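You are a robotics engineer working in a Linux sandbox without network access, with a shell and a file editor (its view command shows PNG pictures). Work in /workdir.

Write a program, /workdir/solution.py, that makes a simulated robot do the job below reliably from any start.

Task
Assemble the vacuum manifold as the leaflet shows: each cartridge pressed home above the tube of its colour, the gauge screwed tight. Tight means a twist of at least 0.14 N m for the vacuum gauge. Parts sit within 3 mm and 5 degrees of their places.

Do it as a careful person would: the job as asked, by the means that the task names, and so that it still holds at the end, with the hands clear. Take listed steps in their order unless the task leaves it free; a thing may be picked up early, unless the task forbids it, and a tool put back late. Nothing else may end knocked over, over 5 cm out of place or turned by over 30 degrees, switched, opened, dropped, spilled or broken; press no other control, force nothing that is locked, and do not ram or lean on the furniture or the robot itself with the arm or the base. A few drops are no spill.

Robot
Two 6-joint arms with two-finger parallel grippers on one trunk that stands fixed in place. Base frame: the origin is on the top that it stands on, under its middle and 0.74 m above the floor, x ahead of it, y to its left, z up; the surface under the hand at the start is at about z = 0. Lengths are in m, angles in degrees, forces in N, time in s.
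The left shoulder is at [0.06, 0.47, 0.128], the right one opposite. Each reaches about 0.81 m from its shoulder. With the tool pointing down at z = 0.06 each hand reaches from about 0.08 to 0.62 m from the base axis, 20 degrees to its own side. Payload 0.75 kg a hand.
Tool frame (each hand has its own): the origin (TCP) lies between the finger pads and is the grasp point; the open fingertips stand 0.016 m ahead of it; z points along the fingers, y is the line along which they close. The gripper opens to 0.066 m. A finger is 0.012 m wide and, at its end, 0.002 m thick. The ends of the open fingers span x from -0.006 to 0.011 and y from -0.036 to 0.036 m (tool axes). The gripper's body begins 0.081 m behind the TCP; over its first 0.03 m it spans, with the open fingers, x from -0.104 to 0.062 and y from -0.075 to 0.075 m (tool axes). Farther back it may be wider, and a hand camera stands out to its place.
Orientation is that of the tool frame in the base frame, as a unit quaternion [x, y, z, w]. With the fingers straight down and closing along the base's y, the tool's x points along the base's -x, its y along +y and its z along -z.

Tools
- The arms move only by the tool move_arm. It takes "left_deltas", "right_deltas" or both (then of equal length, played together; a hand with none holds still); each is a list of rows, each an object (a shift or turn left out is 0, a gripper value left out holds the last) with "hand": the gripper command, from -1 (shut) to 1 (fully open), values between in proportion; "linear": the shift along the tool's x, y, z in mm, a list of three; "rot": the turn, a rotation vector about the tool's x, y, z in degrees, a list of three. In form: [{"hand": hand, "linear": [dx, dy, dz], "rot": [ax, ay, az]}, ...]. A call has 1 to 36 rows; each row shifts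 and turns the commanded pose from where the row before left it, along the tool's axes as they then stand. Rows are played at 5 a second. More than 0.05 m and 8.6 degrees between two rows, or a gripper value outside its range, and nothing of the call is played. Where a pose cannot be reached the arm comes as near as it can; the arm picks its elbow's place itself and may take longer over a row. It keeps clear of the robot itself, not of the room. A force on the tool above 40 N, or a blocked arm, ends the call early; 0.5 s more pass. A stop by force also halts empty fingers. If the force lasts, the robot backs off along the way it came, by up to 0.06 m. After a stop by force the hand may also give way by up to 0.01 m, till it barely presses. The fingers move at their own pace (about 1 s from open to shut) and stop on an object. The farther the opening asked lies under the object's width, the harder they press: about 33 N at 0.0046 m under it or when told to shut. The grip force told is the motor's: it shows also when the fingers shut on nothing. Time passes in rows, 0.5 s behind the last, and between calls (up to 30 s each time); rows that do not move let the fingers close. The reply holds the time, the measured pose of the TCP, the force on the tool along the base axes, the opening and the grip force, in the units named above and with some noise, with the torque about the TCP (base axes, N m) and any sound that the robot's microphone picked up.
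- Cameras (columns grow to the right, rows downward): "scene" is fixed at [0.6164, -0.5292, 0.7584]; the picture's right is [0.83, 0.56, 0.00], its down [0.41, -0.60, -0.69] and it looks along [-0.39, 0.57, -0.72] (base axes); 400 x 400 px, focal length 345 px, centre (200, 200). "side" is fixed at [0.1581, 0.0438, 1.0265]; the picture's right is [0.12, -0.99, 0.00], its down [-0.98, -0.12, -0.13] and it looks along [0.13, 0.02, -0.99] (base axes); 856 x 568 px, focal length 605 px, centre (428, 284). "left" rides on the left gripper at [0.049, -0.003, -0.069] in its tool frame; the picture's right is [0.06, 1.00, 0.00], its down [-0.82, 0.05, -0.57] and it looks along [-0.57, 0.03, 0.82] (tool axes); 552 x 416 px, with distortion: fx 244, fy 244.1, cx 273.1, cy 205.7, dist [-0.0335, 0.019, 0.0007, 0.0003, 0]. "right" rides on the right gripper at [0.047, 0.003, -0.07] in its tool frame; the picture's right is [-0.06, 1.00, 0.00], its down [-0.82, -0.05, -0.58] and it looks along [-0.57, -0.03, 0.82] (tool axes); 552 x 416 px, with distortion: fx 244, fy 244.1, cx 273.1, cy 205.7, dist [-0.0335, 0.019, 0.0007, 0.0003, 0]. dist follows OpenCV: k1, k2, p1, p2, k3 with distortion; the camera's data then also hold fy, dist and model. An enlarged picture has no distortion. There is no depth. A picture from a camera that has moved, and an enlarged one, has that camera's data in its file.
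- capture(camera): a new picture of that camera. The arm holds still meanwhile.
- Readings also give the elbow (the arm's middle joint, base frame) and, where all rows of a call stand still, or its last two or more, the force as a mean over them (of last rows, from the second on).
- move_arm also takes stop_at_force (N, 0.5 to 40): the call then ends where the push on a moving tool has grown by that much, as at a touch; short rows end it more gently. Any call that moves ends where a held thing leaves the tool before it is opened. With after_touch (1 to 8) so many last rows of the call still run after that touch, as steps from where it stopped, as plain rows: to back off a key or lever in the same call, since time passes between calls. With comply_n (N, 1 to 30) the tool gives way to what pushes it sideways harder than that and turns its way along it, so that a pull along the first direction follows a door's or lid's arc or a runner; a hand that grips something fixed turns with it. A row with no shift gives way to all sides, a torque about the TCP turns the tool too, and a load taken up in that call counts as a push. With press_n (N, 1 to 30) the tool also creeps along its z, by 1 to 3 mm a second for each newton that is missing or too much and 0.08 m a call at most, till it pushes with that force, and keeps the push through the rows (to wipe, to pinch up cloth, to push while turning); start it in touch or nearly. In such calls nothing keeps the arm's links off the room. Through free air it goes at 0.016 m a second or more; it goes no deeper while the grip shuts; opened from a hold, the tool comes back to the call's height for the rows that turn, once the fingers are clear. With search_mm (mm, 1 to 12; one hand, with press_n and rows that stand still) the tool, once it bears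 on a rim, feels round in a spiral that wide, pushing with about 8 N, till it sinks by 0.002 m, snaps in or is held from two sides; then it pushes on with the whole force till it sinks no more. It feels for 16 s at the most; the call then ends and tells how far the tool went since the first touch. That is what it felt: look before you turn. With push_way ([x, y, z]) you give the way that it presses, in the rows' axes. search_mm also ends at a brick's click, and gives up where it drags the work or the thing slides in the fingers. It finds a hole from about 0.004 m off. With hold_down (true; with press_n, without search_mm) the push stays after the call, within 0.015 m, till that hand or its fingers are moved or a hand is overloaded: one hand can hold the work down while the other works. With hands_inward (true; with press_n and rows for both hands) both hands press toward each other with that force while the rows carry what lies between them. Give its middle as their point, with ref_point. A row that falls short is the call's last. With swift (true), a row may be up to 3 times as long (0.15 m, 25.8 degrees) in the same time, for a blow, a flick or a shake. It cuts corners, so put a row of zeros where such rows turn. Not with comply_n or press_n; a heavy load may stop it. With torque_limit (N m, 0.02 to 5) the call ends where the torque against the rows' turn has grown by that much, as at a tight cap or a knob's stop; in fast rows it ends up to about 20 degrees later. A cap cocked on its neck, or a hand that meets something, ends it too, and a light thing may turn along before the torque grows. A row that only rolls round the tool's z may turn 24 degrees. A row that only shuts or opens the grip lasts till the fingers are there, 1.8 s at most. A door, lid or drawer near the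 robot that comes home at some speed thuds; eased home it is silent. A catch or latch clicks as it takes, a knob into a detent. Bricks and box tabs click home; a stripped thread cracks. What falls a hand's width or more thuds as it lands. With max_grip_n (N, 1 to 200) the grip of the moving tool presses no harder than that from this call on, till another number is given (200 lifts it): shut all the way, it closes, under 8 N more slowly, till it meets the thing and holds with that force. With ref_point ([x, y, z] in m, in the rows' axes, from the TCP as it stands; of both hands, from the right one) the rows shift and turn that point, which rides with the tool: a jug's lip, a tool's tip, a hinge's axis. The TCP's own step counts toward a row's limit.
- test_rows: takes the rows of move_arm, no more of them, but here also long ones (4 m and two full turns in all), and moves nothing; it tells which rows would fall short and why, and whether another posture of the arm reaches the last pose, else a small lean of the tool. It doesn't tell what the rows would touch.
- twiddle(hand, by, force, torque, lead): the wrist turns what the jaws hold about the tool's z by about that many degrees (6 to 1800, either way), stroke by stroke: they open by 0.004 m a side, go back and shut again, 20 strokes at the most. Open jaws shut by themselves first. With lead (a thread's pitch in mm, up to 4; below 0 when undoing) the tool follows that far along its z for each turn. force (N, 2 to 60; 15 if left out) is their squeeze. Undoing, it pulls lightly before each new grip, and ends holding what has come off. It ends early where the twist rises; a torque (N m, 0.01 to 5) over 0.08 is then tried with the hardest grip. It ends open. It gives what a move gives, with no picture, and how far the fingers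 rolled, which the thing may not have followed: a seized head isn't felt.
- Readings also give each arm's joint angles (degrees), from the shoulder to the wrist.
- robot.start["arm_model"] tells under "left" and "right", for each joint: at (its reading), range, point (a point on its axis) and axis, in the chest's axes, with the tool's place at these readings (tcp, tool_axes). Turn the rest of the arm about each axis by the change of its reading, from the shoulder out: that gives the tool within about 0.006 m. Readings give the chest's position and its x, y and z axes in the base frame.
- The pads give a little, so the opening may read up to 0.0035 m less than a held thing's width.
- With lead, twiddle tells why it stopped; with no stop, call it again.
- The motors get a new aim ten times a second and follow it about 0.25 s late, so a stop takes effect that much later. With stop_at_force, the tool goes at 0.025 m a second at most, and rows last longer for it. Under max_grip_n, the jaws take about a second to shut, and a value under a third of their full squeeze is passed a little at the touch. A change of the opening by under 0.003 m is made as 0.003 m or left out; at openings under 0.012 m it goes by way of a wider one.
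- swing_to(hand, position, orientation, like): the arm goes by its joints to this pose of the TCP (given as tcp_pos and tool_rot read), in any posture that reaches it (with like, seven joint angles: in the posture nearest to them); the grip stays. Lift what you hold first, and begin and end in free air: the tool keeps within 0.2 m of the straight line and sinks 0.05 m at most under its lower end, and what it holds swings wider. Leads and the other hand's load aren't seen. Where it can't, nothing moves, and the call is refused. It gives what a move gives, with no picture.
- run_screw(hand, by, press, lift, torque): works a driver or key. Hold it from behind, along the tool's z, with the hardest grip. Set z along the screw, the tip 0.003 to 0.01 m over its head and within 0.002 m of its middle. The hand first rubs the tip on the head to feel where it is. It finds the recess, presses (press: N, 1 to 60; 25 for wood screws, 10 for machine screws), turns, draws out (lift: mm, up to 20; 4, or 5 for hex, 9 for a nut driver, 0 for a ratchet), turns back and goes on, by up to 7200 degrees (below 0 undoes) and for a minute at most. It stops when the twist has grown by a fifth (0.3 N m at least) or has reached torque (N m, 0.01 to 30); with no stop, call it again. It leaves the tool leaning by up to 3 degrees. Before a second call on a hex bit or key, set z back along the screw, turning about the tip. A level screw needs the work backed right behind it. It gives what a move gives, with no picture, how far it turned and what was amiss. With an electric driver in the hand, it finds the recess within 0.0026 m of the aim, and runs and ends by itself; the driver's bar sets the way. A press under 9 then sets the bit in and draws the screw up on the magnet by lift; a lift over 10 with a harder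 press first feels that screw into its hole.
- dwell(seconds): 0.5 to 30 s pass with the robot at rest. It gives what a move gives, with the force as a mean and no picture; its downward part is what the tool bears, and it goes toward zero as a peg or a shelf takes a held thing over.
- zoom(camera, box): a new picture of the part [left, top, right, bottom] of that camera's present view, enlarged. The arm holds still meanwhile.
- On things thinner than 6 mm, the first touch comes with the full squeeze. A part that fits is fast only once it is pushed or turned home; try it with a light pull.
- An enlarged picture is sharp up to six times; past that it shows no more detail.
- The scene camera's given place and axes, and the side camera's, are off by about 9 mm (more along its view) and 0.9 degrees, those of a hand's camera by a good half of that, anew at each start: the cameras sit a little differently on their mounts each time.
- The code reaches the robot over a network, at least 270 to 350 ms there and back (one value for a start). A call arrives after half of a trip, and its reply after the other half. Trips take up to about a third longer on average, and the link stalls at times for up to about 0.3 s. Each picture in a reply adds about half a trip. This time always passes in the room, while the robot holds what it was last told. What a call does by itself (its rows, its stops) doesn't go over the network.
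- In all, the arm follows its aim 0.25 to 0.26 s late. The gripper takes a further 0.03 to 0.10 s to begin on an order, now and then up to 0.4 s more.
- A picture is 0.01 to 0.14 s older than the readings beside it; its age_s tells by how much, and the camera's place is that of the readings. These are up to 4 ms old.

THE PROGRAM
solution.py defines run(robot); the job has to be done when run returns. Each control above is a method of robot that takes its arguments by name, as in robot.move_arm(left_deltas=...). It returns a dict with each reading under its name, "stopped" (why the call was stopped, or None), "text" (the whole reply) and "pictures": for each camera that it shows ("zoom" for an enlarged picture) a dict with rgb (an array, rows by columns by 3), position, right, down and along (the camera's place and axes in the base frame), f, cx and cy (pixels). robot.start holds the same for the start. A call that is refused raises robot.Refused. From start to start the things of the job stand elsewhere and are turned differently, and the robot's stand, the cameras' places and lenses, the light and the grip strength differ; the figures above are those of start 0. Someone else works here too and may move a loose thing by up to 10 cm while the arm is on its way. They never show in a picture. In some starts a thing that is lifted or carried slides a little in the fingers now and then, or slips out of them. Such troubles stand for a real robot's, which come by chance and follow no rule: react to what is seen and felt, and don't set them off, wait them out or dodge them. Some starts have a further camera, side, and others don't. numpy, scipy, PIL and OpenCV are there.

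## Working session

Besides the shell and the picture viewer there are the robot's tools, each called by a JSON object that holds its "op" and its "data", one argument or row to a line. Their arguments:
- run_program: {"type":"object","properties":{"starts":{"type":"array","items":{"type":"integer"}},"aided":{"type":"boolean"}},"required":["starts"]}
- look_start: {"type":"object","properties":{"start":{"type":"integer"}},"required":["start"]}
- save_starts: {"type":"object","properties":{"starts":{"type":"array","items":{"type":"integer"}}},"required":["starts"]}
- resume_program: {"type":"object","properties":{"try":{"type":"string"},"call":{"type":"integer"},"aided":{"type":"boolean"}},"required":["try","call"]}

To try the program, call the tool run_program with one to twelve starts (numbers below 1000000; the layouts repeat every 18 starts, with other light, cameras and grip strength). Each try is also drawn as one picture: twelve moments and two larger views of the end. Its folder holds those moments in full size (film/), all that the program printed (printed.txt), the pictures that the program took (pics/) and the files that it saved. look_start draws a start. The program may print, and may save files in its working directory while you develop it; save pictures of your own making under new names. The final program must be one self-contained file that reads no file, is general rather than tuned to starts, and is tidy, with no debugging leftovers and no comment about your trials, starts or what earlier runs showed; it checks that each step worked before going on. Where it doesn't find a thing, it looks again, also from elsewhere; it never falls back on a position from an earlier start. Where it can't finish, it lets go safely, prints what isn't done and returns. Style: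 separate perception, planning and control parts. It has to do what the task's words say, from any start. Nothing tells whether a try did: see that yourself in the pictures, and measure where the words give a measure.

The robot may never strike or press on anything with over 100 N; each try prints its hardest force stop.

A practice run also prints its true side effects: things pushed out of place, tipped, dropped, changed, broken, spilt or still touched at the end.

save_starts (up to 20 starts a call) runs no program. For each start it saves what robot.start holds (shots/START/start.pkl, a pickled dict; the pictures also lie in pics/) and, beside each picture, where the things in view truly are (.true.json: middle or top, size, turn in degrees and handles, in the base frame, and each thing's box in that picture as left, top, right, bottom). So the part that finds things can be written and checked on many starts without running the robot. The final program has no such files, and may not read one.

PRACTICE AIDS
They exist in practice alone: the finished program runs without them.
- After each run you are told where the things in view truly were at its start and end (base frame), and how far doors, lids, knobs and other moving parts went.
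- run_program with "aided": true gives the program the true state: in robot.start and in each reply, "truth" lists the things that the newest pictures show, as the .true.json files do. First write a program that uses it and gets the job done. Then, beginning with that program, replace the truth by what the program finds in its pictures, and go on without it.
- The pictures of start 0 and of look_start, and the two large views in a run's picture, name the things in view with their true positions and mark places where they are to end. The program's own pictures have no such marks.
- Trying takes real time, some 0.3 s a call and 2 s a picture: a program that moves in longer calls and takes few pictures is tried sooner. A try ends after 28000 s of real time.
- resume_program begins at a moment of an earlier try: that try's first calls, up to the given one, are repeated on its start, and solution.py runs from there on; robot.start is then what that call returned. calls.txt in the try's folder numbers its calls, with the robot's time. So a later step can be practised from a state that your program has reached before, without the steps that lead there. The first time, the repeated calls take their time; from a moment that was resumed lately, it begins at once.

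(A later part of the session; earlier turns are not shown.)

```bash
cd /workdir; cat dev/mc3.py; cat dev/k6.py; cat src/f_planning.py; sed -n 1,174p src/a_geometry.py | grep -n "def \|class "; grep -n "TROUBLE\|FIND\|VERIFY\|TAKE\|PUT\|discover\|HEARD" runs/045_start113/notes.txt | head -40
```

```text
exec(open('/workdir/dev/ld.py').read())
rng=np.random.default_rng(0)
for r in RACK_RESTS: print(apply(r,[[22.3*MM,0,83*MM],[-92.5*MM,0,46*MM]])[:,2]/MM,RACK.placed(r).corners()[:,2].min()/MM)
for run in sys.argv[3:]:
    name=sys.argv[1]; job,L=job_of(run,'blue_tube' if name=='lid' else 'survey'); th=getattr(job,name); w=job.world
    for k in eval(sys.argv[2]):
        rest=th.rests[k]; out=[]
        while len(out)<3:
            T=flat_pose(rng.uniform(0.12,0.45),rng.uniform(-0.15,0.4),rng.uniform(0,7))@rest
            if w.solids(th)[1:].distances(apply(T,th.shape.surface())).min()<0.004: continue
            th.put(None,T,FREE_ON_TABLE); t=time.time(); p=plan_transfer(w,th,job.sites[th],job.relays(th),rng)
            out.append('%s %.0fs'%('%.1f %s %s %s'%(p[0],p[1].hand.name[0],lean(p[1]),type(p[2]).__name__+('*' if p[2] is job.sites[th] else '')) if p else 'NONE',time.time()-t))
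        print(run,k,' | '.join(out),flush=True)
exec(open('/workdir/dev/ld.py').read())
import os
ORDER=['survey','rack','red_tube','yellow_tube','blue_tube','lid','tight','red_cartridge','yellow_cartridge']
out={}
for d in sorted(glob.glob('/workdir/runs/04[34]_*')):
    run=os.path.basename(d); L=pickle.load(open(d+'/log.pkl','rb')); start=L['start']; del L
    for k,state in list(enumerate(ORDER))[int(sys.argv[2]):]:
        class R: Refused=Exception
        R.start=start; rec=Recorder(R); REC[:]=[rec]
        job=load_state(base64.b85encode(zlib.compress(open(d+'/state_%s.pkl'%state,'rb').read(),1)),rec)
        w=job.world; th=list(job.sites)[k]; site=job.sites[th]
        if not th.known(): continue
        t=time.time(); plan=plan_transfer(w,th,site,job.relays(th),job.scout.rng); t=time.time()-t
        if not plan: out[run,k]=None; continue
        cost,acc,goal=plan; hand=acc.hand
        T=shifted(acc.tool(th.pose()),EZ*(HOVER+lift_from(Site(th.parent,th.placement.local()))+3*MM)); q0=hand.kinematics.solve(T)
        th.put(hand,inverse(turn(EZ*acc.spin)@acc.grasp.T),IN_HAND,PAD); th.width=acc.grasp.width; hand.gap=th.width
        p=Placing(job.scout,th,goal); q1=hand.kinematics.solve(p.tool(p.stop.lift+6*MM))
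        room=Room(w,hand,job.body.obstacles(hand),th.shape.placed(th.placement.local()))
        n=len(list(itertools.islice(room.routes(q0,q1,th.width),3)))
        out[run,k]=(th.name,hand.name,lean(acc),round(p.access.spin/DEG),goal is site,n,round(cost,2),round(t,1))
        if n<3: print(run,out[run,k],flush=True)
pickle.dump(out,open(sys.argv[1],'wb'))


# =============================================================================
# Planning, part 1: postures, clearance and routes
# =============================================================================

AROUND_POLE = rod(0, 0, 45, (250, 1000), ANY) + box((-400, 0), 22, (0, 1000), ANY)


def shortfall(value, good, poor):
    """A cost that is 0 while a value is good and 1 where it has become poor."""
    return max(0.0, (good - value) / (good - poor)) ** 2


def posture_for(hand, T):
    """The joint angles for a tool pose and how awkward they are; (None, inf) if out of reach."""
    q = hand.kinematics.solve(T)
    if q is None:
        return None, np.inf
    reading = q - hand.errors.value[:6]
    room, elbow, wrist = hand.kinematics.room(reading) / DEG, reading[2] / DEG, reading[4] / DEG
    if room < 3 or elbow < 26 or wrist < 12:
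        return None, np.inf
    return q, (shortfall(room, 18, 5) + shortfall(elbow, 50, 30) + shortfall(wrist, 32, 15)
               + 0.4 * (q[3] / (90 * DEG)) ** 2 + 0.15 * (q[5] / np.pi) ** 2)


def parked(hand):
    side = np.sign(hand.kinematics.shoulder[1])
    return hand.kinematics.solve(tool_down(hand.kinematics.shoulder + (0.22, 0.07 * side, 0.16), np.pi))


def sphere_gap(a, b):
    return (cdist(a[:, :3], b[:, :3]) - a[:, 3:] - b[:, 3]).min()


class Room:
    """The space that one arm has: among obstacles, with what it carries, and beside the other arm
    in any of the given postures (parked, if none are given)."""

    def __init__(self, world, hand, obstacles, load=None, beside=()):
        self.hand, self.obstacles = hand, obstacles[obstacles.halves[:, 2] > 0.1 * MM] + AROUND_POLE
        self.load = np.zeros((0, 4)) if load is None else spheres(load.surface(), 0)
        other = world.other(hand)
        balls = np.vstack([other.spheres(q) for q in beside or [parked(other)]])
        self.other = np.vstack([balls[balls[:, 3] > 0], balls[balls[:, 3] == 0][::7]])
        self.bounds = np.column_stack([self.obstacles.frames[:, :3, 3], np.linalg.norm(self.obstacles.halves, axis=1)])

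    def clearance(self, q, gap):
        T, _, joints = self.hand.kinematics.chain(q)
        links = arm_spheres(joints)
        body = placed_spheres(T, np.vstack([self.load, hand_spheres(round(gap, 3))]))
        large = np.vstack([links[4:], body[body[:, 3] > 0]])
        least = min(sphere_gap(np.vstack([large, body[::6]]), self.other) - 0.01,
                    sphere_gap(body, links[:1]) - 0.016, sphere_gap(body[::3], links[1:6]),
                    sphere_gap(body[-3:], links[7:11]) + 0.04)
        for balls in (large, body[body[:, 3] == 0]):
            near = (cdist(self.bounds[:, :3], balls[:, :3]) - balls[:, 3]).min(1) - self.bounds[:, 3] < 0.04
            if near.any():
                least = min(least, (self.obstacles[near].distances(balls[:, :3]) - balls[:, 3]).min())
        return min(least, 0.04)

    def routes(self, start, goal, gap):
        """Smooth paths of joint angles that keep well clear of everything."""
        ends = [min(self.clearance(q, gap) - 1.5 * MM, 0.02) for q in (start, goal)]
        paths = (bezier([start, *bend, goal], 48) for bend in self.bends(start, goal, gap))
        return (path for path in paths if self.is_free(path, gap, ends))

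    def bends(self, start, goal, gap):
        """Control points for a route: plain arcs first, then random ones that lead away from what is near."""
        rng, raised = np.random.default_rng(0), np.array([0, -1, -0.3, 0, 0.6, 0]) * DEG
        for height, shares in itertools.product((0, 8, 16, 28, 45), ((0.3, 0.7), (0, 1), (0, 0, 1, 1))):
            yield [start + (goal - start) * share + raised * height for share in shares]
        away = [unit([self.clearance(q + nudge, gap) - self.clearance(q, gap) for nudge in np.eye(6) * DEG])
                for q in (start, goal)]
        for size in np.linspace(0.3, 1.2, 600):
            yield [start + (goal - start) * share + size * (
                raised * rng.uniform(0, 50) + (away[share > 0.5] * rng.uniform(0, 40) + rng.normal(0, noise, 6)) * DEG)
                for share, noise in ((0, 4), (0.3, 22), (0.7, 22), (1, 4))]

    def is_free(self, path, gap, ends):
        readings = path - self.hand.errors.value[:6]
        slack = np.column_stack([list(map(self.hand.kinematics.room, readings)), readings[:, [2, 4]]])
        if (slack < np.minimum(np.array([2.5, 20, 8]) * DEG, slack[[0, -1]].min(0) - 0.1 * DEG)).any():
            return False
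        travel = np.r_[0, np.cumsum(np.linalg.norm(np.diff(path, axis=0) * [0.5, 0.5, 0.4, 0.15, 0.2, 0.08], axis=1))]
        needed = np.minimum(0.02, np.minimum(ends[0] + 0.1 * travel, ends[1] + 0.1 * (travel[-1] - travel)))
        order = sorted(range(1, len(path) - 1), key=lambda i: -(i & -i))
        return all(self.clearance(path[i], gap) >= needed[i] for i in order)


def hidden_share(eye, points, solids, balls):
    """The share of the points that solids or spheres hide from an eye."""
    rays, centres = points - eye, balls[:, :3] - eye
    shares = np.clip(centres @ rays.T / (rays * rays).sum(1), 0, 1)
    grazed = np.linalg.norm(centres[:, None] - shares[..., None] * rays, axis=2) < balls[:, 3:]
    return (grazed.any(0) | (solids[solids.colours != GLASS].cast(eye, points)[0] < 0.97)).mean()


def bezier(points, count):
    shares = np.linspace(0, 1, count)[:, None, None]
    points = np.array(points)[None]
    while points.shape[1] > 1:
        points = points[:, :-1] * (1 - shares) + points[:, 1:] * shares
    return points[:, 0]


def straight(hand, A, B):
    """The joint angles along a straight line of the tool, or None if part of it is out of reach."""
    count = int(max(np.array(apart(A, B)) / (0.006, 2 * DEG))) + 2
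    path = [hand.kinematics.solve(between(A, B, share)) for share in np.linspace(0, 1, count)]
    if any(q is None for q in path) or np.abs(np.diff(path, axis=0)).max() > 25 * DEG:
        return None


def looking_at(hand, spot, distance, bearing, slant, roll=0.0):
    """The tool pose from which the clear part of the picture shows a spot. The line of sight runs
    towards the bearing and slants from straight down; roll turns the hand about that line."""
    T = turn(EZ * bearing) @ turn(-EY * slant) @ turn(EZ * roll) @ tool_down((0, 0, 0), np.pi, -12 * DEG)
    sight = rotation(EZ * bearing) @ rotation(-EY * slant) @ -EZ
    return shifted(T, spot - distance * sight - T[:3, :3] @ hand.mount.T[:3, 3])
24:class Trouble(Exception):
32:def unit(v):
37:def wrap(angle):
41:def crossing(v):
46:def rotation(vector):
50:def rotation_vector(matrix):
54:def pose(position=(0, 0, 0), axes=None):
62:def turn(vector):
66:def flat_pose(x, y, yaw, z=0.0):
70:def inverse(T):
74:def apply(T, points):
78:def shifted(T, shift):
83:def step(twist):
88:def twist_of(T):
92:def between(A, B, share):
97:def apart(A, B):
103:def angle_between(a, b):
107:def tool_down(position, yaw, lean=0.0):
112:class Kinematics:
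117:    def __init__(self, model, chest):
130:    def chain(self, q):
142:    def forward(self, q):
145:    def jacobian(self, q):
150:    def gravity(self, q):
158:    def solve(self, T):
172:    def room(self, q):
2: 35 TAKE left rack t=67 lean 0 open 52 cost 0.1
10: 47 PUT rack on tank t=101 h 0 open 44 cost 0.0
12: 49 TROUBLE the rack slipped out of the fingers
13: 49 FIND rack t=108
18: 52   discover rack False 
20: 53 VERIFY rack t=111
22: 56 VERIFY rack t=145
24: 59 VERIFY tank t=149
26: 62 TROUBLE no hand can bring the rack to its place
27: 62 VERIFY rack t=153
29: 65 VERIFY tank t=157
31: 68 TROUBLE no hand can bring the rack to its place
32: 68 VERIFY rack t=160
34: 71 VERIFY tank t=165
36: 74 TROUBLE no hand can bring the rack to its place
37: 74 VERIFY rack t=169
39: 77 VERIFY tank t=173
41: 80 TROUBLE no hand can bring the rack to its place
42: 80 VERIFY rack t=177
44: 83 VERIFY tank t=181
46: 86 TROUBLE no hand can bring the rack to its place
47: 86 VERIFY rack t=185
49: 89 VERIFY tank t=189
51: 92 TROUBLE no hand can bring the rack to its place
52: 92 VERIFY rack t=193
54: 95 VERIFY tank t=197
56: 98 TROUBLE no hand can bring the rack to its place
57: 98 VERIFY rack t=200
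59:101 VERIFY tank t=204
61:104 TROUBLE no hand can bring the rack to its place
62:104 VERIFY rack t=208
64:107 VERIFY tank t=211
66:110 TROUBLE no hand can bring the rack to its place
67:110 TROUBLE no hand can bring the rack to its place
```

```bash
cd /workdir; ls runs/045_start113/ runs/045_start113/film | head -80; sed -n '/def tool_down/,/^$/p' src/a_geometry.py; sed -n '/def posture_for/,/^$/p' src/f_planning.py
```

```text
runs/045_start113/:
calls.txt
film
film.png
log.pkl
notes.txt
pics
printed.txt
solution.py
state_survey.pkl
v005.jpg
v008.jpg
v011.jpg
v014.jpg
v017.jpg
v023.jpg
v026.jpg
v029.jpg
v032.jpg
v035.jpg
v041.jpg
v043.jpg
v047.jpg
v052.jpg
v053.jpg
v056.jpg
v059.jpg
v062.jpg
v065.jpg
v068.jpg
v071.jpg
v074.jpg
v077.jpg
v080.jpg
v083.jpg
v086.jpg
v089.jpg
v092.jpg
v095.jpg
v098.jpg
v101.jpg
v104.jpg
v107.jpg
v110.jpg

runs/045_start113/film:
00_0s.png
01_10s.png
02_30s.png
03_46s.png
04_61s.png
05_76s.png
06_98s.png
07_140s.png
08_157s.png
09_177s.png
10_208s.png
11_220s.png
def tool_down(position, yaw, lean=0.0):
    """A tool pose with the fingers down and the tool's x at this yaw. A lean lowers the camera's side."""
    return pose(position, rotation(EZ * yaw) @ np.diag([1, -1, -1]) @ rotation(-EY * lean))

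def posture_for(hand, T):
    """The joint angles for a tool pose and how awkward they are; (None, inf) if out of reach."""
    q = hand.kinematics.solve(T)
    if q is None:
        return None, np.inf
    reading = q - hand.errors.value[:6]
    room, elbow, wrist = hand.kinematics.room(reading) / DEG, reading[2] / DEG, reading[4] / DEG
    if room < 3 or elbow < 26 or wrist < 12:
        return None, np.inf
    return q, (shortfall(room, 18, 5) + shortfall(elbow, 50, 30) + shortfall(wrist, 32, 15)
               + 0.4 * (q[3] / (90 * DEG)) ** 2 + 0.15 * (q[5] / np.pi) ** 2)
```

View /workdir/runs/045_start113/v056.jpg

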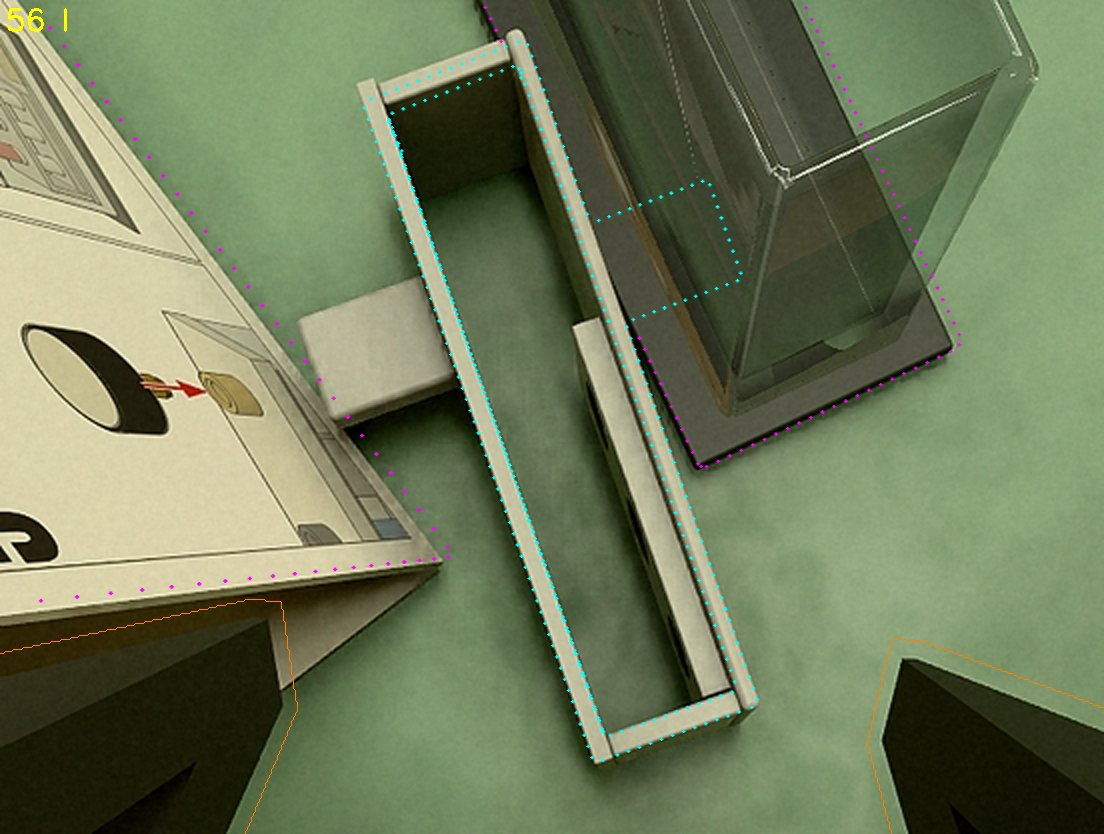

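```bash
cd /workdir; cat src/e_eyes.py src/i_scout.py
```

```text
# =============================================================================
# Perception, part 3: taking pictures and finding the things in them
# =============================================================================

FREE_ON_TABLE, PROPPED = spread_of((100, 100, 0.3), (0.15, 0.15, 30)), spread_of((100, 100, 10), (9, 9, 30))
NUDGED = spread_of((5, 5, 0.5), (0.3, 0.3, 4))


class Shot:
    """A hand camera's picture with the chain that the camera hung on."""

    def __init__(self, hand, view):
        self.hand, self.view, self.camera = hand, view, (*hand.chain(), hand.mount)
        self.seen = set()

    def pose(self):
        return follow(self.camera)[0]


class Eyes:
    FAINT_FIT, GOOD_FIT, SURE_FIT = 0.3, 0.5, 0.6

    def __init__(self, robot, world):
        self.robot, self.world, self.rng = robot, world, np.random.default_rng(0)
        self.finger_fits = []

    def shoot(self, hand, close_on=None):
        """Takes a picture, enlarged around the given solids where that pays."""
        window = self.window(hand, close_on) if close_on else None
        if window:
            picture = self.robot.zoom(camera=hand.name, box=window)["pictures"]["zoom"]
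        else:
            picture = self.robot.capture(camera=hand.name)["pictures"][hand.name]
        for moved in self.world.hands:
            if moved is hand or self.world.held_by(moved):
                moved.add_wobble()
        shot = Shot(hand, View(picture))
        self.balance(shot)
        if not window and hand.gap > 0.05 and not self.world.held_by(hand):
            self.see_fingers(shot)
        self.cover_robot(shot.view, hand, shot.pose())
        return shot

    def window(self, hand, solids):
        corners = apply(inverse(hand.pose() @ hand.mount.local()), solids.corners())
        pixels, size = hand.lens.project(corners), hand.lens.size
        low, high = np.clip(pixels.min(0) - 15, 0, size), np.clip(pixels.max(0) + 15, 0, size)
        finest = hand.lens.focal * 0.25 * MM / np.median(np.linalg.norm(corners, axis=1))
        half = max(*((high - low) / size), finest, 1 / 6) * size / 2
        middle = np.clip((low + high) / 2, half, size - half)
        return np.r_[middle - half, middle + half].astype(int).tolist() if half[0] < 0.4 * size[0] else None

    def balance(self, shot):
        """Judges all colours against the table's, taken from the greenest pixels where it should show."""
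        view, camera, hand = shot.view, shot.pose(), shot.hand
        pixels = (np.mgrid[0.02:1:0.03, 0.02:1:0.03].reshape(2, -1).T * view.size)
        targets = apply(camera, view.rays(pixels))
        reach, index, _ = self.world.solids().cast(camera[:3, 3], targets)
        spots = (camera[:3, 3] + (targets - camera[:3, 3]) * np.minimum(reach, 9)[:, None])[:, :2]
        rgb = view.soft[view.nearest(pixels)] + 1
        rgb = rgb[(index == 0) & ((spots > TABLE_AREA[0]) & (spots < TABLE_AREA[1])).all(1)
                  & (rgb[:, 1] > 0.4 * np.percentile(rgb[:, 1], 80))]
        if len(rgb) > 30 or hand.table_rgb is None:
            greenness = rgb[:, 1] / rgb[:, 0]
            table = np.median(rgb[greenness >= np.percentile(greenness, 70)], 0)
            for _ in range(3):
                alike = (np.abs(colour_features(rgb, table)) < (0.05, 0.08, 0.6)).all(1)
                table = np.median(rgb[alike], 0) if alike.any() else table
            hand.table_rgb = table
        view.classify(hand.table_rgb)

    def cover_robot(self, view, hand, camera):
        """Leaves out the hand's own fingers, and of the other arm all that is not behind its load."""
        for hull in finger_hulls(hand.gap, 1.2 * MM):
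            view.cover(apply(inverse(hand.mount.local()), hull))
        other = self.world.other(hand)
        tool = inverse(camera) @ other.pose()
        depth = apply(tool, PAD)[2] if self.world.held_by(other) else np.inf
        balls = placed_spheres(inverse(camera), other.spheres(other.joints()))
        view.cover_spheres(balls[(balls[:, 2] < depth) & (balls[:, 3] > 0)])
        for hull in finger_hulls(other.gap, 1.5 * MM):
            if 0.05 < apply(tool, hull)[:, 2].min() < depth:
                view.cover(apply(tool, hull))

    def see_fingers(self, shot):
        """The open fingertips show how the camera sits on the hand."""
        if self.finger_fits.count(shot.hand) < 3:
            guess, covariance = self.world.expect((shot.hand.mount,), ())
            fit = fit_shape(shot.view, lambda T: finger_outline(shot.hand.gap, inverse(T)[:3, 3]),
                            guess, covariance, self.rng)
            if fit and fit.quality > 0.7:
                self.world.add(Sighting((shot.hand.mount,), (), fit))
                self.finger_fits.append(shot.hand)

    def outliner(self, view, thing, at):
        """A function that gives the thing's outline for a pose in the camera, were the thing at `at`."""
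        here = thing.pose() if thing.known() else None
        others = [self.world.solids(thing).placed(inverse(at))]
        for other in self.world.things:
            if other is not thing and other.known():
                if other.rides_on(thing):
                    others.append(other.solids().placed(inverse(here)))
                elif other.parent in self.world.hands:
                    others.append(other.solids().placed(inverse(at)))
        return lambda T: outline_of(thing.shape, joined(others), inverse(T)[:3, 3], at[2, :3], 1 / view.focal)

    def sight(self, shot, thing):
        """A sighting of a known thing near where it is expected, or None."""
        guess, covariance = self.world.expect(shot.camera, thing.chain())
        if inverse(guess)[:3, 3] @ guess[2, :3] > thing.shape.halves.max():
            return None
        doubt = np.sqrt(np.trace(covariance[:3, :3]))
        if doubt > 0.012 and thing.parent is None:
            yaws = np.arange(-15, 16, 3) * DEG
            fits = self.fits_around(shot, thing, thing.pose(), 0.015 + 2 * doubt, yaws, 1, FREE_ON_TABLE)
            fit = fits[0] if fits else None
        else:
            fit = fit_shape(shot.view, self.outliner(shot.view, thing, thing.pose()), guess, covariance, self.rng,
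                            leniency=0.6)
        if fit is None or fit.quality < self.GOOD_FIT:
            return None
        sighting = Sighting(shot.camera, thing.chain(), fit, thing.exactness)
        return sighting if self.world.surprise(sighting) < 6 else None

    def track(self, shot, thing, good=GOOD_FIT):
        """Fits a known thing to a picture. True if it is where it was expected."""
        if thing not in shot.seen and thing.known():
            sighting = self.sight(shot, thing)
            if sighting and sighting.quality >= good:
                self.world.add(sighting)
                shot.seen.add(thing)
        return thing in shot.seen

    def track_all(self, shot, things):
        """Tracks things. Where none shows of those that stand together, they may have been nudged."""
        for thing in things:
            self.track(shot, thing)
        for root in [thing for thing in things if thing.known() and thing.parent is None]:
            group, placement = [thing for thing in things if thing.rides_on(root)], root.placement
            if not shot.seen.intersection(group):
                root.loosen(NUDGED)
                if not any([self.track(shot, thing, self.SURE_FIT) for thing in group]):
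                    root.placement = placement

    def choose(self, shot, thing, places, good=SURE_FIT):
        """Puts a thing at the first (parent, placement) that no later one clearly beats in the picture.
        False if the picture shows it at none."""
        best = thing.parent, thing.placement, None
        for thing.parent, thing.placement in places:
            sighting = self.sight(shot, thing)
            if sighting and sighting.quality > good:
                best, good = (thing.parent, thing.placement, sighting), sighting.quality + 0.04
        thing.parent, thing.placement, sighting = best
        if sighting:
            self.world.add(sighting)
            shot.seen.add(thing)
        return sighting is not None

    def parts_in_view(self, shot, thing, fit):
        """For each solid of a fitted thing: the share that is in view, and the share where bare table shows."""
        parts = thing.shape[thing.shape.colours < ANY].placed(fit.T)
        grid = np.mgrid[-0.6:0.7:0.3, -0.6:0.7:0.3, -0.8:0.9:0.4].reshape(3, -1).T
        pixels = shot.view.project(np.array([apply(T, grid * half) for T, half in zip(parts.frames, parts.halves)]))
        shown = shot.view.shows(pixels)
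        return shown.mean(1), (shown * shot.view.like(TABLE, pixels)).mean(1)

    def fits_around(self, shot, thing, rest, radius, yaws, keep, spread):
        """Fits from the best places of a scan around a pose, the best first."""
        camera, fits = shot.pose(), []
        middle = apply(rest, thing.middle)[:2]
        seen_from = unit(camera[:3, 3] - apply(rest, thing.middle)) if spread is PROPPED else EZ
        centred = shifted(rest, -np.r_[middle, 0])
        for place in scan(shot.view, camera, thing.shape, centred, middle, radius, yaws, keep, seen_from):
            placement = Placement(place, spread, apply(place, thing.middle))
            guess, covariance = self.world.expect(shot.camera, (placement,))
            sight, up = unit(inverse(guess)[:3, 3] - thing.middle), place[2, :3]
            pinned = np.zeros((6, 6))
            pinned[:3, :3] = (np.eye(3) - np.outer(sight, sight)) / (3 * MM + spread[2] / 2) ** 2
            pinned[3:, 3:] = np.outer(up, up) / (4 * DEG + spread[3] / 2) ** 2
            covariance = np.linalg.inv(np.linalg.inv(covariance) + pinned)
            outliner = self.outliner(shot.view, thing, place)
            fit = fit_shape(shot.view, outliner, guess, covariance, self.rng)
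            if fit and spread is PROPPED:
                fit = fit_shape(shot.view, outliner, fit.T, covariance / 4, self.rng)
            fits.append(fit)
        return sorted(filter(None, fits), key=lambda fit: -fit.quality)

    def hues(self, shot, band, others):
        """How much of a round band is seen to be of each marking colour, from 0 to 1."""
        camera, (radius, _, half) = shot.pose(), band.halves[0]
        grid = np.mgrid[-0.5:0.6:0.5, -0.5:0.6:0.5, -0.8:0.9:0.2].reshape(3, -1).T
        points = apply(band.frames[0], grid * (radius, radius, half))
        _, index, normal = (band + others[others.colours != GLASS]).cast(camera[:3, 3], points)
        pixels = shot.view.project(apply(inverse(camera), points))
        seen = (index == 0) & ~normal.any(1) & shot.view.shows(pixels)
        return {colour: (shot.view.like(colour, pixels) * seen).mean() for colour in PLACES}

    def is_plausible(self, shot, thing, fit, sunk=0.0):
        """Whether a fit shows the thing whole, resting on something, in free space but for a share that may be
        sunk in a hole, and with a colour of its own that does not come from another thing."""
        shown = self.parts_in_view(shot, thing, fit)[0] / thing.exactness
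        if shown.min() < 0.3 or shown.mean() < 0.8:
            return False
        T, others = shot.pose() @ fit.T, self.world.solids(thing)
        points = apply(T, np.vstack([thing.middle, thing.shape.surface()]))
        distances = others[1:].distances(points)
        if distances[0] < 4 * MM or (distances < -3.5 * MM).mean() > sunk or others.distances(points).min() > 8 * MM:
            return False
        band = thing.shape[np.isin(thing.shape.colours, list(PLACES))].placed(T)
        if not len(band):
            return True
        hues, alike = self.hues(shot, band, others), others[others.colours == band.colours[0]]
        if len(alike) and np.isfinite(alike.cast(shot.pose()[:3, 3], band.frames[:, :3, 3])[0][0]):
            return False
        return hues[band.colours[0]] >= max(0.15, *hues.values())

    def candidates(self, shot, thing, rests, radius, spread):
        """Each (fit, rest) for a thing that lies as in one of these poses, within a radius of it and turned in
        any way, the best first."""
        yaws = np.arange(0, 360, 10 if thing.is_round else 5) * DEG
        fits = [(fit, rest) for rest in rests for fit in self.fits_around(shot, thing, rest, radius, yaws, 3, spread)
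                if self.parts_in_view(shot, thing, fit)[1].max() < 0.5]
        return sorted(fits, key=lambda pair: -pair[0].quality)

    def hunches(self, shot, thing, rests, radius):
        """Distinct poses in which a thing may lie propped on something, the likeliest first."""
        found, (least, sunk) = [], (self.FAINT_FIT, 0.2) if thing.is_round else (self.SURE_FIT, 0)
        for fit, _ in self.candidates(shot, thing, rests, radius, PROPPED):
            T = shot.pose() @ fit.T
            is_new = all(np.linalg.norm(apply(T - other, thing.middle)) > 0.015 for other in found)
            if fit.quality > least and is_new and self.is_plausible(shot, thing, fit, sunk):
                found.append(T)
        return found

    def discover(self, shot, thing, rests):
        """Searches the table for a thing. True if it is found beyond doubt, though from below its ends look alike."""
        fits = self.candidates(shot, thing, rests, 1.0, FREE_ON_TABLE)
        good = [(fit, rest) for fit, rest in fits
                if fit.quality >= self.GOOD_FIT and self.is_plausible(shot, thing, fit)]
        if not good:
            return False
        best, rest = good[0]
        rivals = [(fit, 0.06) for fit, _ in good] + [(fit, -0.02) for fit, _ in fits if not thing.is_round]
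        turn_shows = not thing.is_round and rest[2, 2] > -0.5
        for fit, lead in rivals:
            distance, angle = apart(fit.T, best.T)
            if (distance > 0.015 or turn_shows and angle > 20 * DEG) and fit.quality + lead > best.quality:
                return False
        thing.put(None, settled(shot.pose() @ best.T, rest), FREE_ON_TABLE)
        self.world.add(Sighting(shot.camera, thing.chain(), best, thing.exactness))
        shot.seen.add(thing)
        return True


def settled(T, rest):
    """The pose nearest to T in which a thing rests on the table in the given way."""
    D = T @ inverse(rest)
    return flat_pose(*D[:2, 3], np.arctan2(D[1, 0] - D[0, 1], D[0, 0] + D[1, 1])) @ rest


# =============================================================================
# Looking around: the first survey, closer views, and the search for what is lost
# =============================================================================

# Joint angles from which a hand camera overlooks its half of the table, well above all things.
OVERLOOKS = np.array([[25, -19, 87, 32, 75, 108], [-2, -35, 110, 48, 92, 76], [67, -13, 74, -14, 96, 28],
                      [46, -28, 88, -32, 108, -101], [109, -23, 91, -38, 93, -161]]) * DEG
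MORE_OVERLOOKS = np.array([[75, -14, 82, -32, 86, -130], [37, -28, 88, 32, 107, 103],
                           [62, -25, 96, 13, 69, 120]]) * DEG
LEVELS, TILTS = np.array([6, 20, 32, 56, 80, 110]) * MM, np.array([0, 25, 45, 68, 90, 180]) * DEG
UNSURVEYED = box((60, 900), 650, (0, 110), ANY) + box((430, 900), 450, (0, 265), ANY)


class Scout:
    def __init__(self, eyes, body):
        self.eyes, self.body, self.world = eyes, body, eyes.world
        self.rng = np.random.default_rng(0)

    def look(self, hand, things, close_on=None):
        """Takes a picture from where the hand is and fits these things to it."""
        shot = self.eyes.shoot(hand, close_on)
        self.eyes.track_all(shot, things)
        return shot

    def free_hands(self):
        return [hand for hand in self.world.hands if not self.world.held_by(hand)]

    def go_to_view(self, solids, hidden_by, distances, slant, earlier):
        """Takes a free hand to a new viewpoint on some solids, and gives that hand."""
        views = [(*viewpoint(Room(self.world, hand, self.body.obstacles(hand)), solids, hidden_by, distances,
                             slant, earlier, self.rng), hand) for hand in self.free_hands()]
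        _, posture, hand = min(views, key=lambda view: view[0])
        self.body.travel(hand, posture, FULL_GAP)
        earlier.append(apply(hand.pose(), hand.mount.T[:3, 3]))
        return hand

    def overlook(self, postures):
        for hand in self.free_hands():
            for posture in postures:
                self.body.travel(hand, posture, FULL_GAP)
                yield self.eyes.shoot(hand)

    def survey(self, large, small):
        """Finds the things that lie about, the large ones first. Gives the pictures."""
        shots, self.body.keep_out = [], [UNSURVEYED]
        for postures in (OVERLOOKS, MORE_OVERLOOKS):
            shots += self.overlook(postures)
            for wanted in (large, large + small):
                for shot in shots:
                    for thing in wanted:
                        self.eyes.track(shot, thing)
                    for thing in wanted:
                        if not thing.known():
                            self.eyes.discover(shot, thing, thing.rests[:1])
            if all(thing.known() for thing in large + small):
                break
        self.body.keep_out = []
        return shots

    def verify(self, thing, seen_from=()):
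        """Looks at a thing from new viewpoints until it is seen. If it isn't, it is lost."""
        earlier = list(seen_from)
        for slant in (20, 35, 35):
            hand = self.go_to_view(thing.solids(), self.world.solids(thing), (0.16, 0.3), slant * DEG, earlier)
            if thing in self.look(hand, thing.family(), close_on=thing.solids()).seen:
                return
        thing.lose()

    def inspect(self, things):
        """Looks at things that stand together, and again at each one that does not show."""
        solids = joined([thing.solids() for thing in things])
        hand = self.go_to_view(solids, self.world.solids(*things), (0.22, 0.35), 45 * DEG, [])
        seen = self.look(hand, things[0].family() + things, close_on=solids).seen
        for thing in things:
            if thing not in seen:
                self.verify(thing)

    def search_views(self, thing):
        """Pictures from around the place where a thing was last, then of the whole table."""
        if thing.last_pose is not None:
            around, earlier = box(90, 90, (0, 10), ANY).placed(flat_pose(*thing.last_pose[:2, 3], 0)), []
            for slant in (15, 25, 25):
                yield self.eyes.shoot(self.go_to_view(around, self.world.solids(), (0.26, 0.4), slant * DEG, earlier))
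        yield from self.overlook(np.vstack([OVERLOOKS, MORE_OVERLOOKS]))

    def find(self, thing, sites):
        """Searches the table, and these sites, for a lost thing."""
        for hand in self.world.hands:
            if hand.pose()[2, 3] < 0.15:
                self.body.arms[hand].back_off(EZ * (0.16 - hand.pose()[2, 3]))
        height = np.ptp(thing.shape.corners()[:, 2]) / MM
        self.body.keep_out = [box((60, 900), 650, (0, min(height + 35, 120)), ANY)]
        try:
            for shot in self.search_views(thing):
                self.eyes.track_all(shot, [other for other in self.world.things if other.parent is None])
                if self.recognise(shot, thing, sites):
                    self.verify(thing, seen_from=[shot.pose()[:3, 3]])
                    if thing.known():
                        return
        finally:
            self.body.keep_out = []
        raise Trouble(f"the {thing.name} cannot be found")

    def recognise(self, shot, thing, sites):
        """Whether a lost thing shows on the table, propped on something where it fell, or at one of these sites."""
        places = [(site.parent, Placement(site.local, spread_of((2, 2, 4), 3)))
                  for site in sites if site.parent.known()]
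        return (self.eyes.discover(shot, thing, thing.rests) or self.recognise_propped(shot, thing)
                or self.eyes.choose(shot, thing, places))

    def recognise_propped(self, shot, thing):
        """Tries all heights and tilts near where a thing was lost, and enlarges the likeliest spots."""
        if thing.last_pose is None or not thing.grasps:
            return False
        tilted = [turn(EY * tilt) for tilt in TILTS] if thing.is_round else thing.rests
        rests = [shifted(T, (*thing.last_pose[:2, 3], level - thing.shape.placed(T).surface()[:, 2].min()))
                 for T in tilted for level in LEVELS]
        for T in self.eyes.hunches(shot, thing, rests, 0.2)[:4]:
            sight = unit(apply(T, thing.middle) - shot.pose()[:3, 3])
            guesses = [shifted(T, sight * farther * MM) for farther in (0, -10, 10, -20, 20)]
            places = [(None, Placement(guess, spread_of(4, 7), apply(guess, thing.middle))) for guess in guesses]
            if self.eyes.choose(self.eyes.shoot(shot.hand, thing.shape.placed(T)), thing, places):
                return True
        return False
```

```bash
cd /workdir; cat src/c_vision.py; sed -n 10,26p runs/045_start113/notes.txt
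```

```text
# =============================================================================
# Perception, part 1: finding a shape's pose in one picture
# =============================================================================

# How each colour looks in sun, light and shade: middle and spread of its redness, blueness and
# log brightness, all against the table's colour.
LOOKS = [
    (TABLE, (0.00, 0.00, 0.03), (0.030, 0.040, 0.35)), (TABLE, (0.05, -0.025, 0.38), (0.035, 0.045, 0.28)),
    (TABLE, (-0.03, -0.06, -0.35), (0.035, 0.080, 0.30)),
    (WHITE, (0.105, 0.075, 0.60), (0.04, 0.05, 0.35)), (WHITE, (0.15, 0.08, 0.85), (0.04, 0.07, 0.30)),
    (WHITE, (0.085, 0.03, 0.15), (0.035, 0.06, 0.35)),
    (PALE, (0.11, 0.06, 0.50), (0.06, 0.07, 0.50)), (PALE, (0.09, -0.01, -0.25), (0.06, 0.11, 0.60)),
    (GREY, (0.11, 0.075, 0.22), (0.035, 0.045, 0.40)), (GREY, (0.15, 0.05, 0.55), (0.035, 0.06, 0.35)),
    (GREY, (0.11, 0.03, -0.20), (0.035, 0.05, 0.30)),
    (BLACK, (0.06, 0.01, -0.78), (0.07, 0.10, 0.45)), (BLACK, (0.08, -0.25, -1.60), (0.18, 0.40, 0.60)),
    (DARK, (0.00, -0.20, -2.00), (0.50, 0.80, 1.00)),
    (WOOD, (0.215, -0.13, 0.18), (0.06, 0.11, 0.45)), (WOOD, (0.24, -0.40, -0.30), (0.08, 0.25, 0.40)),
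    (BRASS, (0.16, -0.14, 0.25), (0.06, 0.13, 0.50)), (BRASS, (0.19, -0.50, -0.30), (0.10, 0.35, 0.60)),
    (RED, (0.55, -0.05, -0.10), (0.20, 0.20, 0.60)), (RED, (0.58, -0.50, -0.65), (0.22, 0.35, 0.60)),
    (RED, (0.55, -0.47, -1.10), (0.20, 0.25, 0.45)),
    (YELLOW, (0.18, -0.35, 0.25), (0.05, 0.22, 0.40)), (YELLOW, (0.22, -0.70, -0.10), (0.08, 0.28, 0.60)),
    (YELLOW, (0.17, -0.78, -0.65), (0.06, 0.20, 0.45)),
    (BLUE, (-0.15, 0.32, -0.10), (0.20, 0.12, 0.55)), (BLUE, (-0.35, 0.35, -0.70), (0.35, 0.15, 0.70)),
    (BLUE, (-0.35, 0.28, -1.15), (0.35, 0.15, 0.45))]


def colour_features(rgb, table_rgb):
    red, green, blue = np.moveaxis(rgb / table_rgb, -1, 0) + np.float32(0.04)
    return np.stack([(red - green) / (red + green), (blue - green) / (blue + green),
                     np.log((red + green + blue) / 3)], -1)


class View:
    """A picture, its lens, and how much each pixel looks like each colour."""

    def __init__(self, picture):
        self.rgb = picture["rgb"]
        self.size = np.array(self.rgb.shape[1::-1])
        self.focal = picture["f"]
        self.centre = np.array([picture["cx"], picture["cy"]]) - 0.5
        self.distortion = np.array(picture.get("dist", np.zeros(5)), float)
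        self.soft = cv2.GaussianBlur(self.rgb.astype(np.float32), (0, 0), 0.7)
        self.tones = np.sqrt(self.soft / 255)
        self.clear = np.ones(self.rgb.shape[:2], np.uint8)
        self.likeness = None

    def project(self, points):
        x, y = np.moveaxis(np.clip(points[..., :2] / np.maximum(points[..., 2:], 1e-3), -3, 3), -1, 0)
        k1, k2, p1, p2, _ = self.distortion
        r2 = x * x + y * y
        scale = 1 + r2 * (k1 + k2 * r2) + 2 * (p1 * y + p2 * x)
        return np.stack([x * scale + p2 * r2, y * scale + p1 * r2], -1) * self.focal + self.centre

    def rays(self, pixels):
        flat = cv2.undistortPoints(((pixels - self.centre) / self.focal)[None], np.eye(3), self.distortion)
        return np.column_stack([flat.reshape(-1, 2), np.ones(len(pixels))])

    def cover(self, corners):
        """Leaves out the pixels that a convex body hides."""
        corners = corners[corners[:, 2] > 0.004]
        if len(corners) > 2:
            cv2.fillConvexPoly(self.clear, cv2.convexHull(self.project(corners).round().astype(np.int32)), 0)

    def cover_spheres(self, balls):
        balls = balls[balls[:, 2] > 2 * balls[:, 3]]
        for (_, _, depth, radius), pixel in zip(balls, self.project(balls[:, :3])):
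            cv2.circle(self.clear, pixel.astype(int).tolist(), int(self.focal * radius / depth) + 1, 0, -1)

    def nearest(self, pixels):
        return tuple(np.clip(pixels[..., i] + 0.5, 0, self.size[i] - 1).astype(int) for i in (1, 0))

    def shows(self, pixels):
        inside = ((pixels > 2) & (pixels < self.size - 3)).all(-1)
        return inside & (self.clear[self.nearest(pixels)] > 0)

    def classify(self, table_rgb):
        features = np.moveaxis(colour_features(self.soft, np.float32(table_rgb)), -1, 0).copy()
        self.likeness = np.zeros((ANY + 1, *self.clear.shape), np.float32)
        for colour, middle, spread in LOOKS:
            far = sum(((feature - m) / s) ** 2 for feature, m, s in zip(features, middle, spread)) / 1.5
            self.likeness[colour] = np.maximum(self.likeness[colour], 1 / (1 + far * far * far))

    def like(self, colours, pixels):
        return self.likeness[(colours, *self.nearest(pixels))]


class Outline:
    """Points on a shape's visible edges, with the way across each edge and the colours on its two sides."""

    def __init__(self, points, across, behind, ahead):
        self.points, self.across, self.behind, self.ahead = points, across, behind, ahead

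    def __len__(self):
        return len(self.points)

    def __getitem__(self, chosen):
        return Outline(self.points[chosen], self.across[chosen], self.behind[chosen], self.ahead[chosen])


def outline_of(shape, others, eye, up, pixel_angle):
    """The outline of a shape among other solids, all in the shape's frame. Steep flat faces are
    lit too unevenly to be told by colour, so their edges count only beside a better face."""
    shape = shape[shape.colours != GLASS]
    scene = shape + others[others.colours != GLASS]
    distance = np.linalg.norm(shape.frames[0, :3, 3] - eye)
    spacing = max(5 * pixel_angle * distance, shape.halves.max() / 30, 1.5 * MM)
    points, tangents = shape.edges(eye, spacing)
    rays = points - eye
    ranges = np.linalg.norm(rays, axis=1)
    across = np.cross(rays, tangents) / ranges[:, None]
    seen = ((1 - scene.cast(eye, points)[0]) * ranges < 0.6 * MM) & (np.linalg.norm(across, axis=1) > 0.2)
    points, across, ranges = points[seen], unit(across[seen]), ranges[seen]
    shaded = scene.rounds & (scene.colours == WHITE) & (scene.frames[:, :3, 2] @ up > 0.7)
    colours, looks, telling = [], [], np.zeros(len(points), bool)
    for side in (-1, 1):
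        reach, index, normal = scene.cast(eye, points + side * across * (pixel_angle * ranges)[:, None])
        steep = normal.any(1) & (normal @ up < 0.3) & ~np.isin(scene.colours[index], (BLACK, VAGUE))
        colours.append(np.where(steep | np.isinf(reach), ANY, scene.colours[index]))
        looks.append(np.where(shaded[index] & (colours[-1] == WHITE), PALE, colours[-1]))
        telling |= (index < len(shape)) & (colours[-1] != ANY)
    return Outline(points, across, *looks)[telling & (colours[0] != colours[1]) & (np.maximum(*colours) < VAGUE)]


def finger_outline(gap, eye):
    """The three edges that frame each fingertip, as the hand's own camera sees them."""
    def corner(back, i, j):
        xs, ys, z = finger_section(back * MM, gap)
        return np.array([xs[i], ys[j], z])

    pieces = [segment(corner(*a), corner(*b), spacing * MM) for a, b, spacing in (
        ((3, 1, 1), (33, 1, 1), 2.3), ((0, 1, 0), (0, 0, 0), 1.4), ((4, 0, 0), (40, 0, 0), 2.7))]
    sides = np.array([[1, 1, 1], [1, -1, 1]])
    points, tangents = (np.vstack([piece[k] * side for side in sides for piece in pieces]) for k in (0, 1))
    core = np.column_stack([0 * points[:, 0], np.sign(points[:, 1]) * (gap / 2 + 4 * MM), 0 * points[:, 0]])
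    across = unit(np.cross(points - eye, tangents))
    across *= np.sign((across * (points - core)).sum(1, keepdims=True))
    return Outline(points, across, np.full(len(points), DARK), np.full(len(points), ANY))


def in_picture(view, outline, T):
    """The outline's pixels, the way across its edges there, and how a twist of the shape moves them that way."""
    P = apply(T, outline.points)
    pixels = view.project(P)
    plane = outline.across @ T[:3, :3].T
    lean = np.linalg.norm(plane[:, :2], axis=1, keepdims=True)
    gain = view.focal / (np.maximum(P[:, 2:], 1e-3) * lean)
    return pixels, plane[:, :2] / lean, gain * np.hstack([outline.across, np.cross(outline.points, outline.across)])


def agreement(view, outline, pixels, across, width):
    """From -1 to 1 for each point: whether the colours change across it as they should."""
    behind, ahead = pixels - across * width, pixels + across * width
    change = (view.like(outline.behind, behind) - view.like(outline.behind, ahead)
              + view.like(outline.ahead, ahead) - view.like(outline.ahead, behind))
    return change / (1 + ((outline.behind != ANY) & (outline.ahead != ANY))) * view.shows(pixels)


def align_roughly(view, outline, T, covariance, rng):
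    """The twist that best lays the outline on the picture's colours, by sampling ever more narrowly."""
    outline = outline[rng.permutation(len(outline))[:160]]
    _, across, moves = in_picture(view, outline, T)
    mean, weight = np.zeros(6), np.linalg.inv(covariance)
    covariance = covariance * 2.25
    widest = max(2.0, 3 * MM * view.focal / np.linalg.norm(T[:3, 3]))
    for _ in range(6):
        blur = np.sqrt(((moves @ covariance) * moves).sum(1).mean())
        twists = np.vstack([mean, rng.multivariate_normal(mean, covariance, 400, method="cholesky")])
        moved = outline.points @ Rotation.from_rotvec(twists[:, 3:]).as_matrix().transpose(0, 2, 1)
        pixels = view.project(apply(T, moved + twists[:, None, :3]))
        score = agreement(view, outline, pixels, across, np.clip(blur, 1.5, widest)).mean(1)
        best = twists[np.argsort(0.002 * ((twists @ weight) * twists).sum(1) - score)[:25]]
        mean, covariance = best.mean(0), 0.85 * np.cov(best.T) + 0.15 * covariance
    return mean


def find_edges(view, outline, pixels, across, reach, leniency=0.15):
    """How far across from each pixel the fitting edge lies, and how sure that is (0 to 1).
    The leniency is what an edge still counts for with a wrong colour beside it."""
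    steps = np.arange(-int(2 * reach) - 3, int(2 * reach) + 4) / 2
    track = pixels[:, None] + steps[:, None] * across[:, None]
    tones = cv2.remap(view.tones, track.astype(np.float32), None, cv2.INTER_CUBIC, borderMode=cv2.BORDER_REPLICATE)
    slope = np.linalg.norm(tones[:, 2:] - tones[:, :-2], axis=2)
    before, middle, after = slope[:, :-2], slope[:, 1:-1], slope[:, 2:]
    track, steps = track[:, 2:-2], steps[2:-2]
    score = np.minimum(middle / 0.03, 1) ** 2 * (middle >= before) * (middle > after) * view.shows(track)
    rank = score * np.sqrt(middle) * np.exp(-0.7 * (steps / reach) ** 2)
    for colours, side in ((outline.behind, -1), (outline.ahead, 1)):
        like = [view.like(colours[:, None], track + side * width * across[:, None]) for width in (1.5, 3)]
        wrong = np.where(colours[:, None] == ANY, 0, 1 - np.maximum(*like))
        score, rank = score * (1 - (1 - leniency) * wrong), rank * (1 - 0.85 * wrong)
    chosen = np.arange(len(pixels)), rank.argmax(1)
    a, b, c = before[chosen], middle[chosen], after[chosen]
    return steps[chosen[1]] + 0.25 * np.clip((a - c) / (a - 2 * b + c - 1e-9), -2, 2), score[chosen]


class Fit:
    """A shape's pose in the camera's frame, with what the picture alone says about it. Its range is
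    told by its apparent size; `ranging` is the twist that comes with each metre of error in that size."""

    def __init__(self, T, points, information, pull, quality):
        self.T, self.information, self.pull, self.quality, self.count = T, information, pull, quality, len(points)
        sight = points.mean(0) - inverse(T)[:3, 3]
        size = np.linalg.norm(np.cross(points - points.mean(0), unit(sight)), axis=1).mean()
        self.ranging = np.r_[sight / size, 0, 0, 0]


def fit_shape(view, outline_from, guess, covariance, rng, leniency=0.15):
    """Fits a pose to the picture's edges, starting from a guess with this covariance.
    outline_from(T) gives the outline at a pose. None if too little of the shape is in view."""
    def in_view(T):
        outline = outline_from(T)
        return outline[view.shows(view.project(apply(T, outline.points)))]

    outline = in_view(guess)
    if len(outline) < 16:
        return None
    T = guess @ step(align_roughly(view, outline, guess, covariance, rng))
    outline = in_view(T)
    if len(outline) < 16:
        return None
    grain = max(1.0, 0.3 * MM * view.focal / np.median(apply(T, outline.points)[:, 2]))
    prior = np.linalg.inv(covariance)
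    for reach in (3.5, 2.5, 2.0, 2.0):
        pixels, across, moves = in_picture(view, outline, T)
        offsets, sureness = find_edges(view, outline, pixels, across, reach * grain, leniency)
        away, twist = twist_of(inverse(guess) @ T), np.zeros(6)
        for _ in range(3):
            misses = (offsets - moves @ twist) / grain
            weights = sureness / (1 + (misses / (0.35 * reach)) ** 2) * min(1, 40 / len(outline)) / (0.6 * grain) ** 2
            information, pull = (moves.T * weights) @ moves, (moves.T * weights) @ offsets
            twist = np.linalg.solve(information + prior, pull - prior @ away)
        T = T @ step(twist)
    matched = sureness * np.exp(-(misses / 1.3) ** 2)
    weakest = eigvalsh((across.T * matched) @ across + np.eye(2), across.T @ across + np.eye(2))[0]
    quality = (matched.mean() + weakest) / 2
    return Fit(T, outline.points, information, pull - information @ twist, quality)


def scan(view, camera, shape, rest, middle, radius, yaws, keep, seen_from):
    """Likely poses of a shape that lies as in `rest`, anywhere within the radius of the middle and turned by
    any of the yaws. The shape's edges, as seen from the given direction, are slid over flattened maps."""
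    cell, storey, shape = 3 * MM, 8 * MM, shape.placed(rest)
    extent = shape.halves.max()
    width = np.clip(extent / 20, 3 * MM, 8 * MM)
    margin = int((np.linalg.norm(shape.corners()[:, :2], axis=1).max() + width + 2 * storey) / cell)
    low, high = np.maximum(middle - radius, TABLE_AREA[0]), np.minimum(middle + radius, TABLE_AREA[1])
    count = np.maximum((high - low) / cell, 1).astype(int)
    grid = low + cell * (np.stack(np.mgrid[:count[0] + 2 * margin, :count[1] + 2 * margin], -1) - margin)

    @functools.cache
    def pixels_at(level):
        points = np.dstack([grid, np.full(grid.shape[:2], level * storey)])
        pixels = view.project(apply(inverse(camera), points))
        return view.nearest(pixels), view.shows(pixels)

    @functools.cache
    def flattened(colour, level):
        where, shown = pixels_at(level)
        return np.where(shown, view.likeness[colour][where], np.float32(0.5))

    @functools.cache
    def marks_from(*direction):
        """Spots on the maps, each with its level and a colour that should or should not show there."""
        eye = 5 * np.array(direction) + (0.01, 0.01, 0)
        outline = outline_of(shape, box(500, 500, (-30, 0), TABLE), eye, EZ, 1e-4)
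        outline = outline[np.linspace(0, len(outline) - 1, 70).astype(int)]
        marks = [(point + side * way * width * across, colour, way)
                 for point, across, *colours in zip(outline.points, outline.across, outline.behind, outline.ahead)
                 for side, colour in zip((-1, 1), colours) if colour not in (ANY, TABLE) for way in (1, -1)]
        spots, colours, ways = map(np.array, zip(*marks))
        levels = np.round(spots[:, 2] / storey).astype(int)
        return spots + np.outer(levels * storey - spots[:, 2], eye / max(eye[2], 2)), levels, colours, ways

    scores = np.zeros((len(yaws), *count), np.float32)
    for score, yaw in zip(scores, yaws):
        spots, *marks = marks_from(*(seen_from @ rotation(EZ * yaw)).round(2))
        cells = np.round(spots @ rotation(EZ * yaw).T[:, :2] / cell).astype(int) + margin
        for (i, j), level, colour, way in zip(cells, *marks):
            patch = flattened(colour, level)[i:i + count[0], j:j + count[1]]
            (np.add if way > 0 else np.subtract)(score, patch, out=score)
        score /= len(spots)
    found = []
    for _ in range(keep):
        k, i, j = np.unravel_index(scores.argmax(), scores.shape)
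        if scores[k, i, j] < 0.08:
            break
        found.append(flat_pose(*(low + cell * np.array([i, j])), yaws[k]) @ rest)
        near = int(0.6 * extent / cell) + 3
        scores[np.abs(wrap(yaws - yaws[k])) < 40 * DEG, max(i - near, 0):i + near, max(j - near, 0):j + near] = 0
    return found
 47 PUT rack on tank t=101 h 0 open 44 cost 0.0
 49    STOPPED: stopped in row 23 (left hand): the held thing left the tool; the commanded pose is now the measured one
 49 TROUBLE the rack slipped out of the fingers
 49 FIND rack t=108
 52   l see tank q0.82 n127 moved [ 0.2 -0.2  0.3] [-0. -0.  0.]
 52   l see red cartridge q0.73 n23 moved [-0.3 -0.1  0.6] [-0.1 -0.  -0. ]
 52   l see blue cartridge q0.82 n25 moved [ 0.1 -0.1 -0. ] [ 0.   0.  -0.2]
 52   l see leaflet q0.91 n178 moved [ 0.  -0.   0.3] [ 0. -0. -0.]
 52   discover rack False 
 53   choose rack 0  
 53 VERIFY rack t=111
 56   l see rack q0.53 n421 moved [-3. -1.  1.] [-0.4  0.5 -0.3]
 56 VERIFY rack t=145
 59   l see rack q0.58 n423 moved [ 1.  -0.6  2.3] [-0.1 -0.6  0. ]
 59 VERIFY tank t=149
 62   l see tank q0.85 n185 moved [ 0.7 -0.4  0.2] [-0.1 -0.2 -0.1]
 62 TROUBLE no hand can bring the rack to its place
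```

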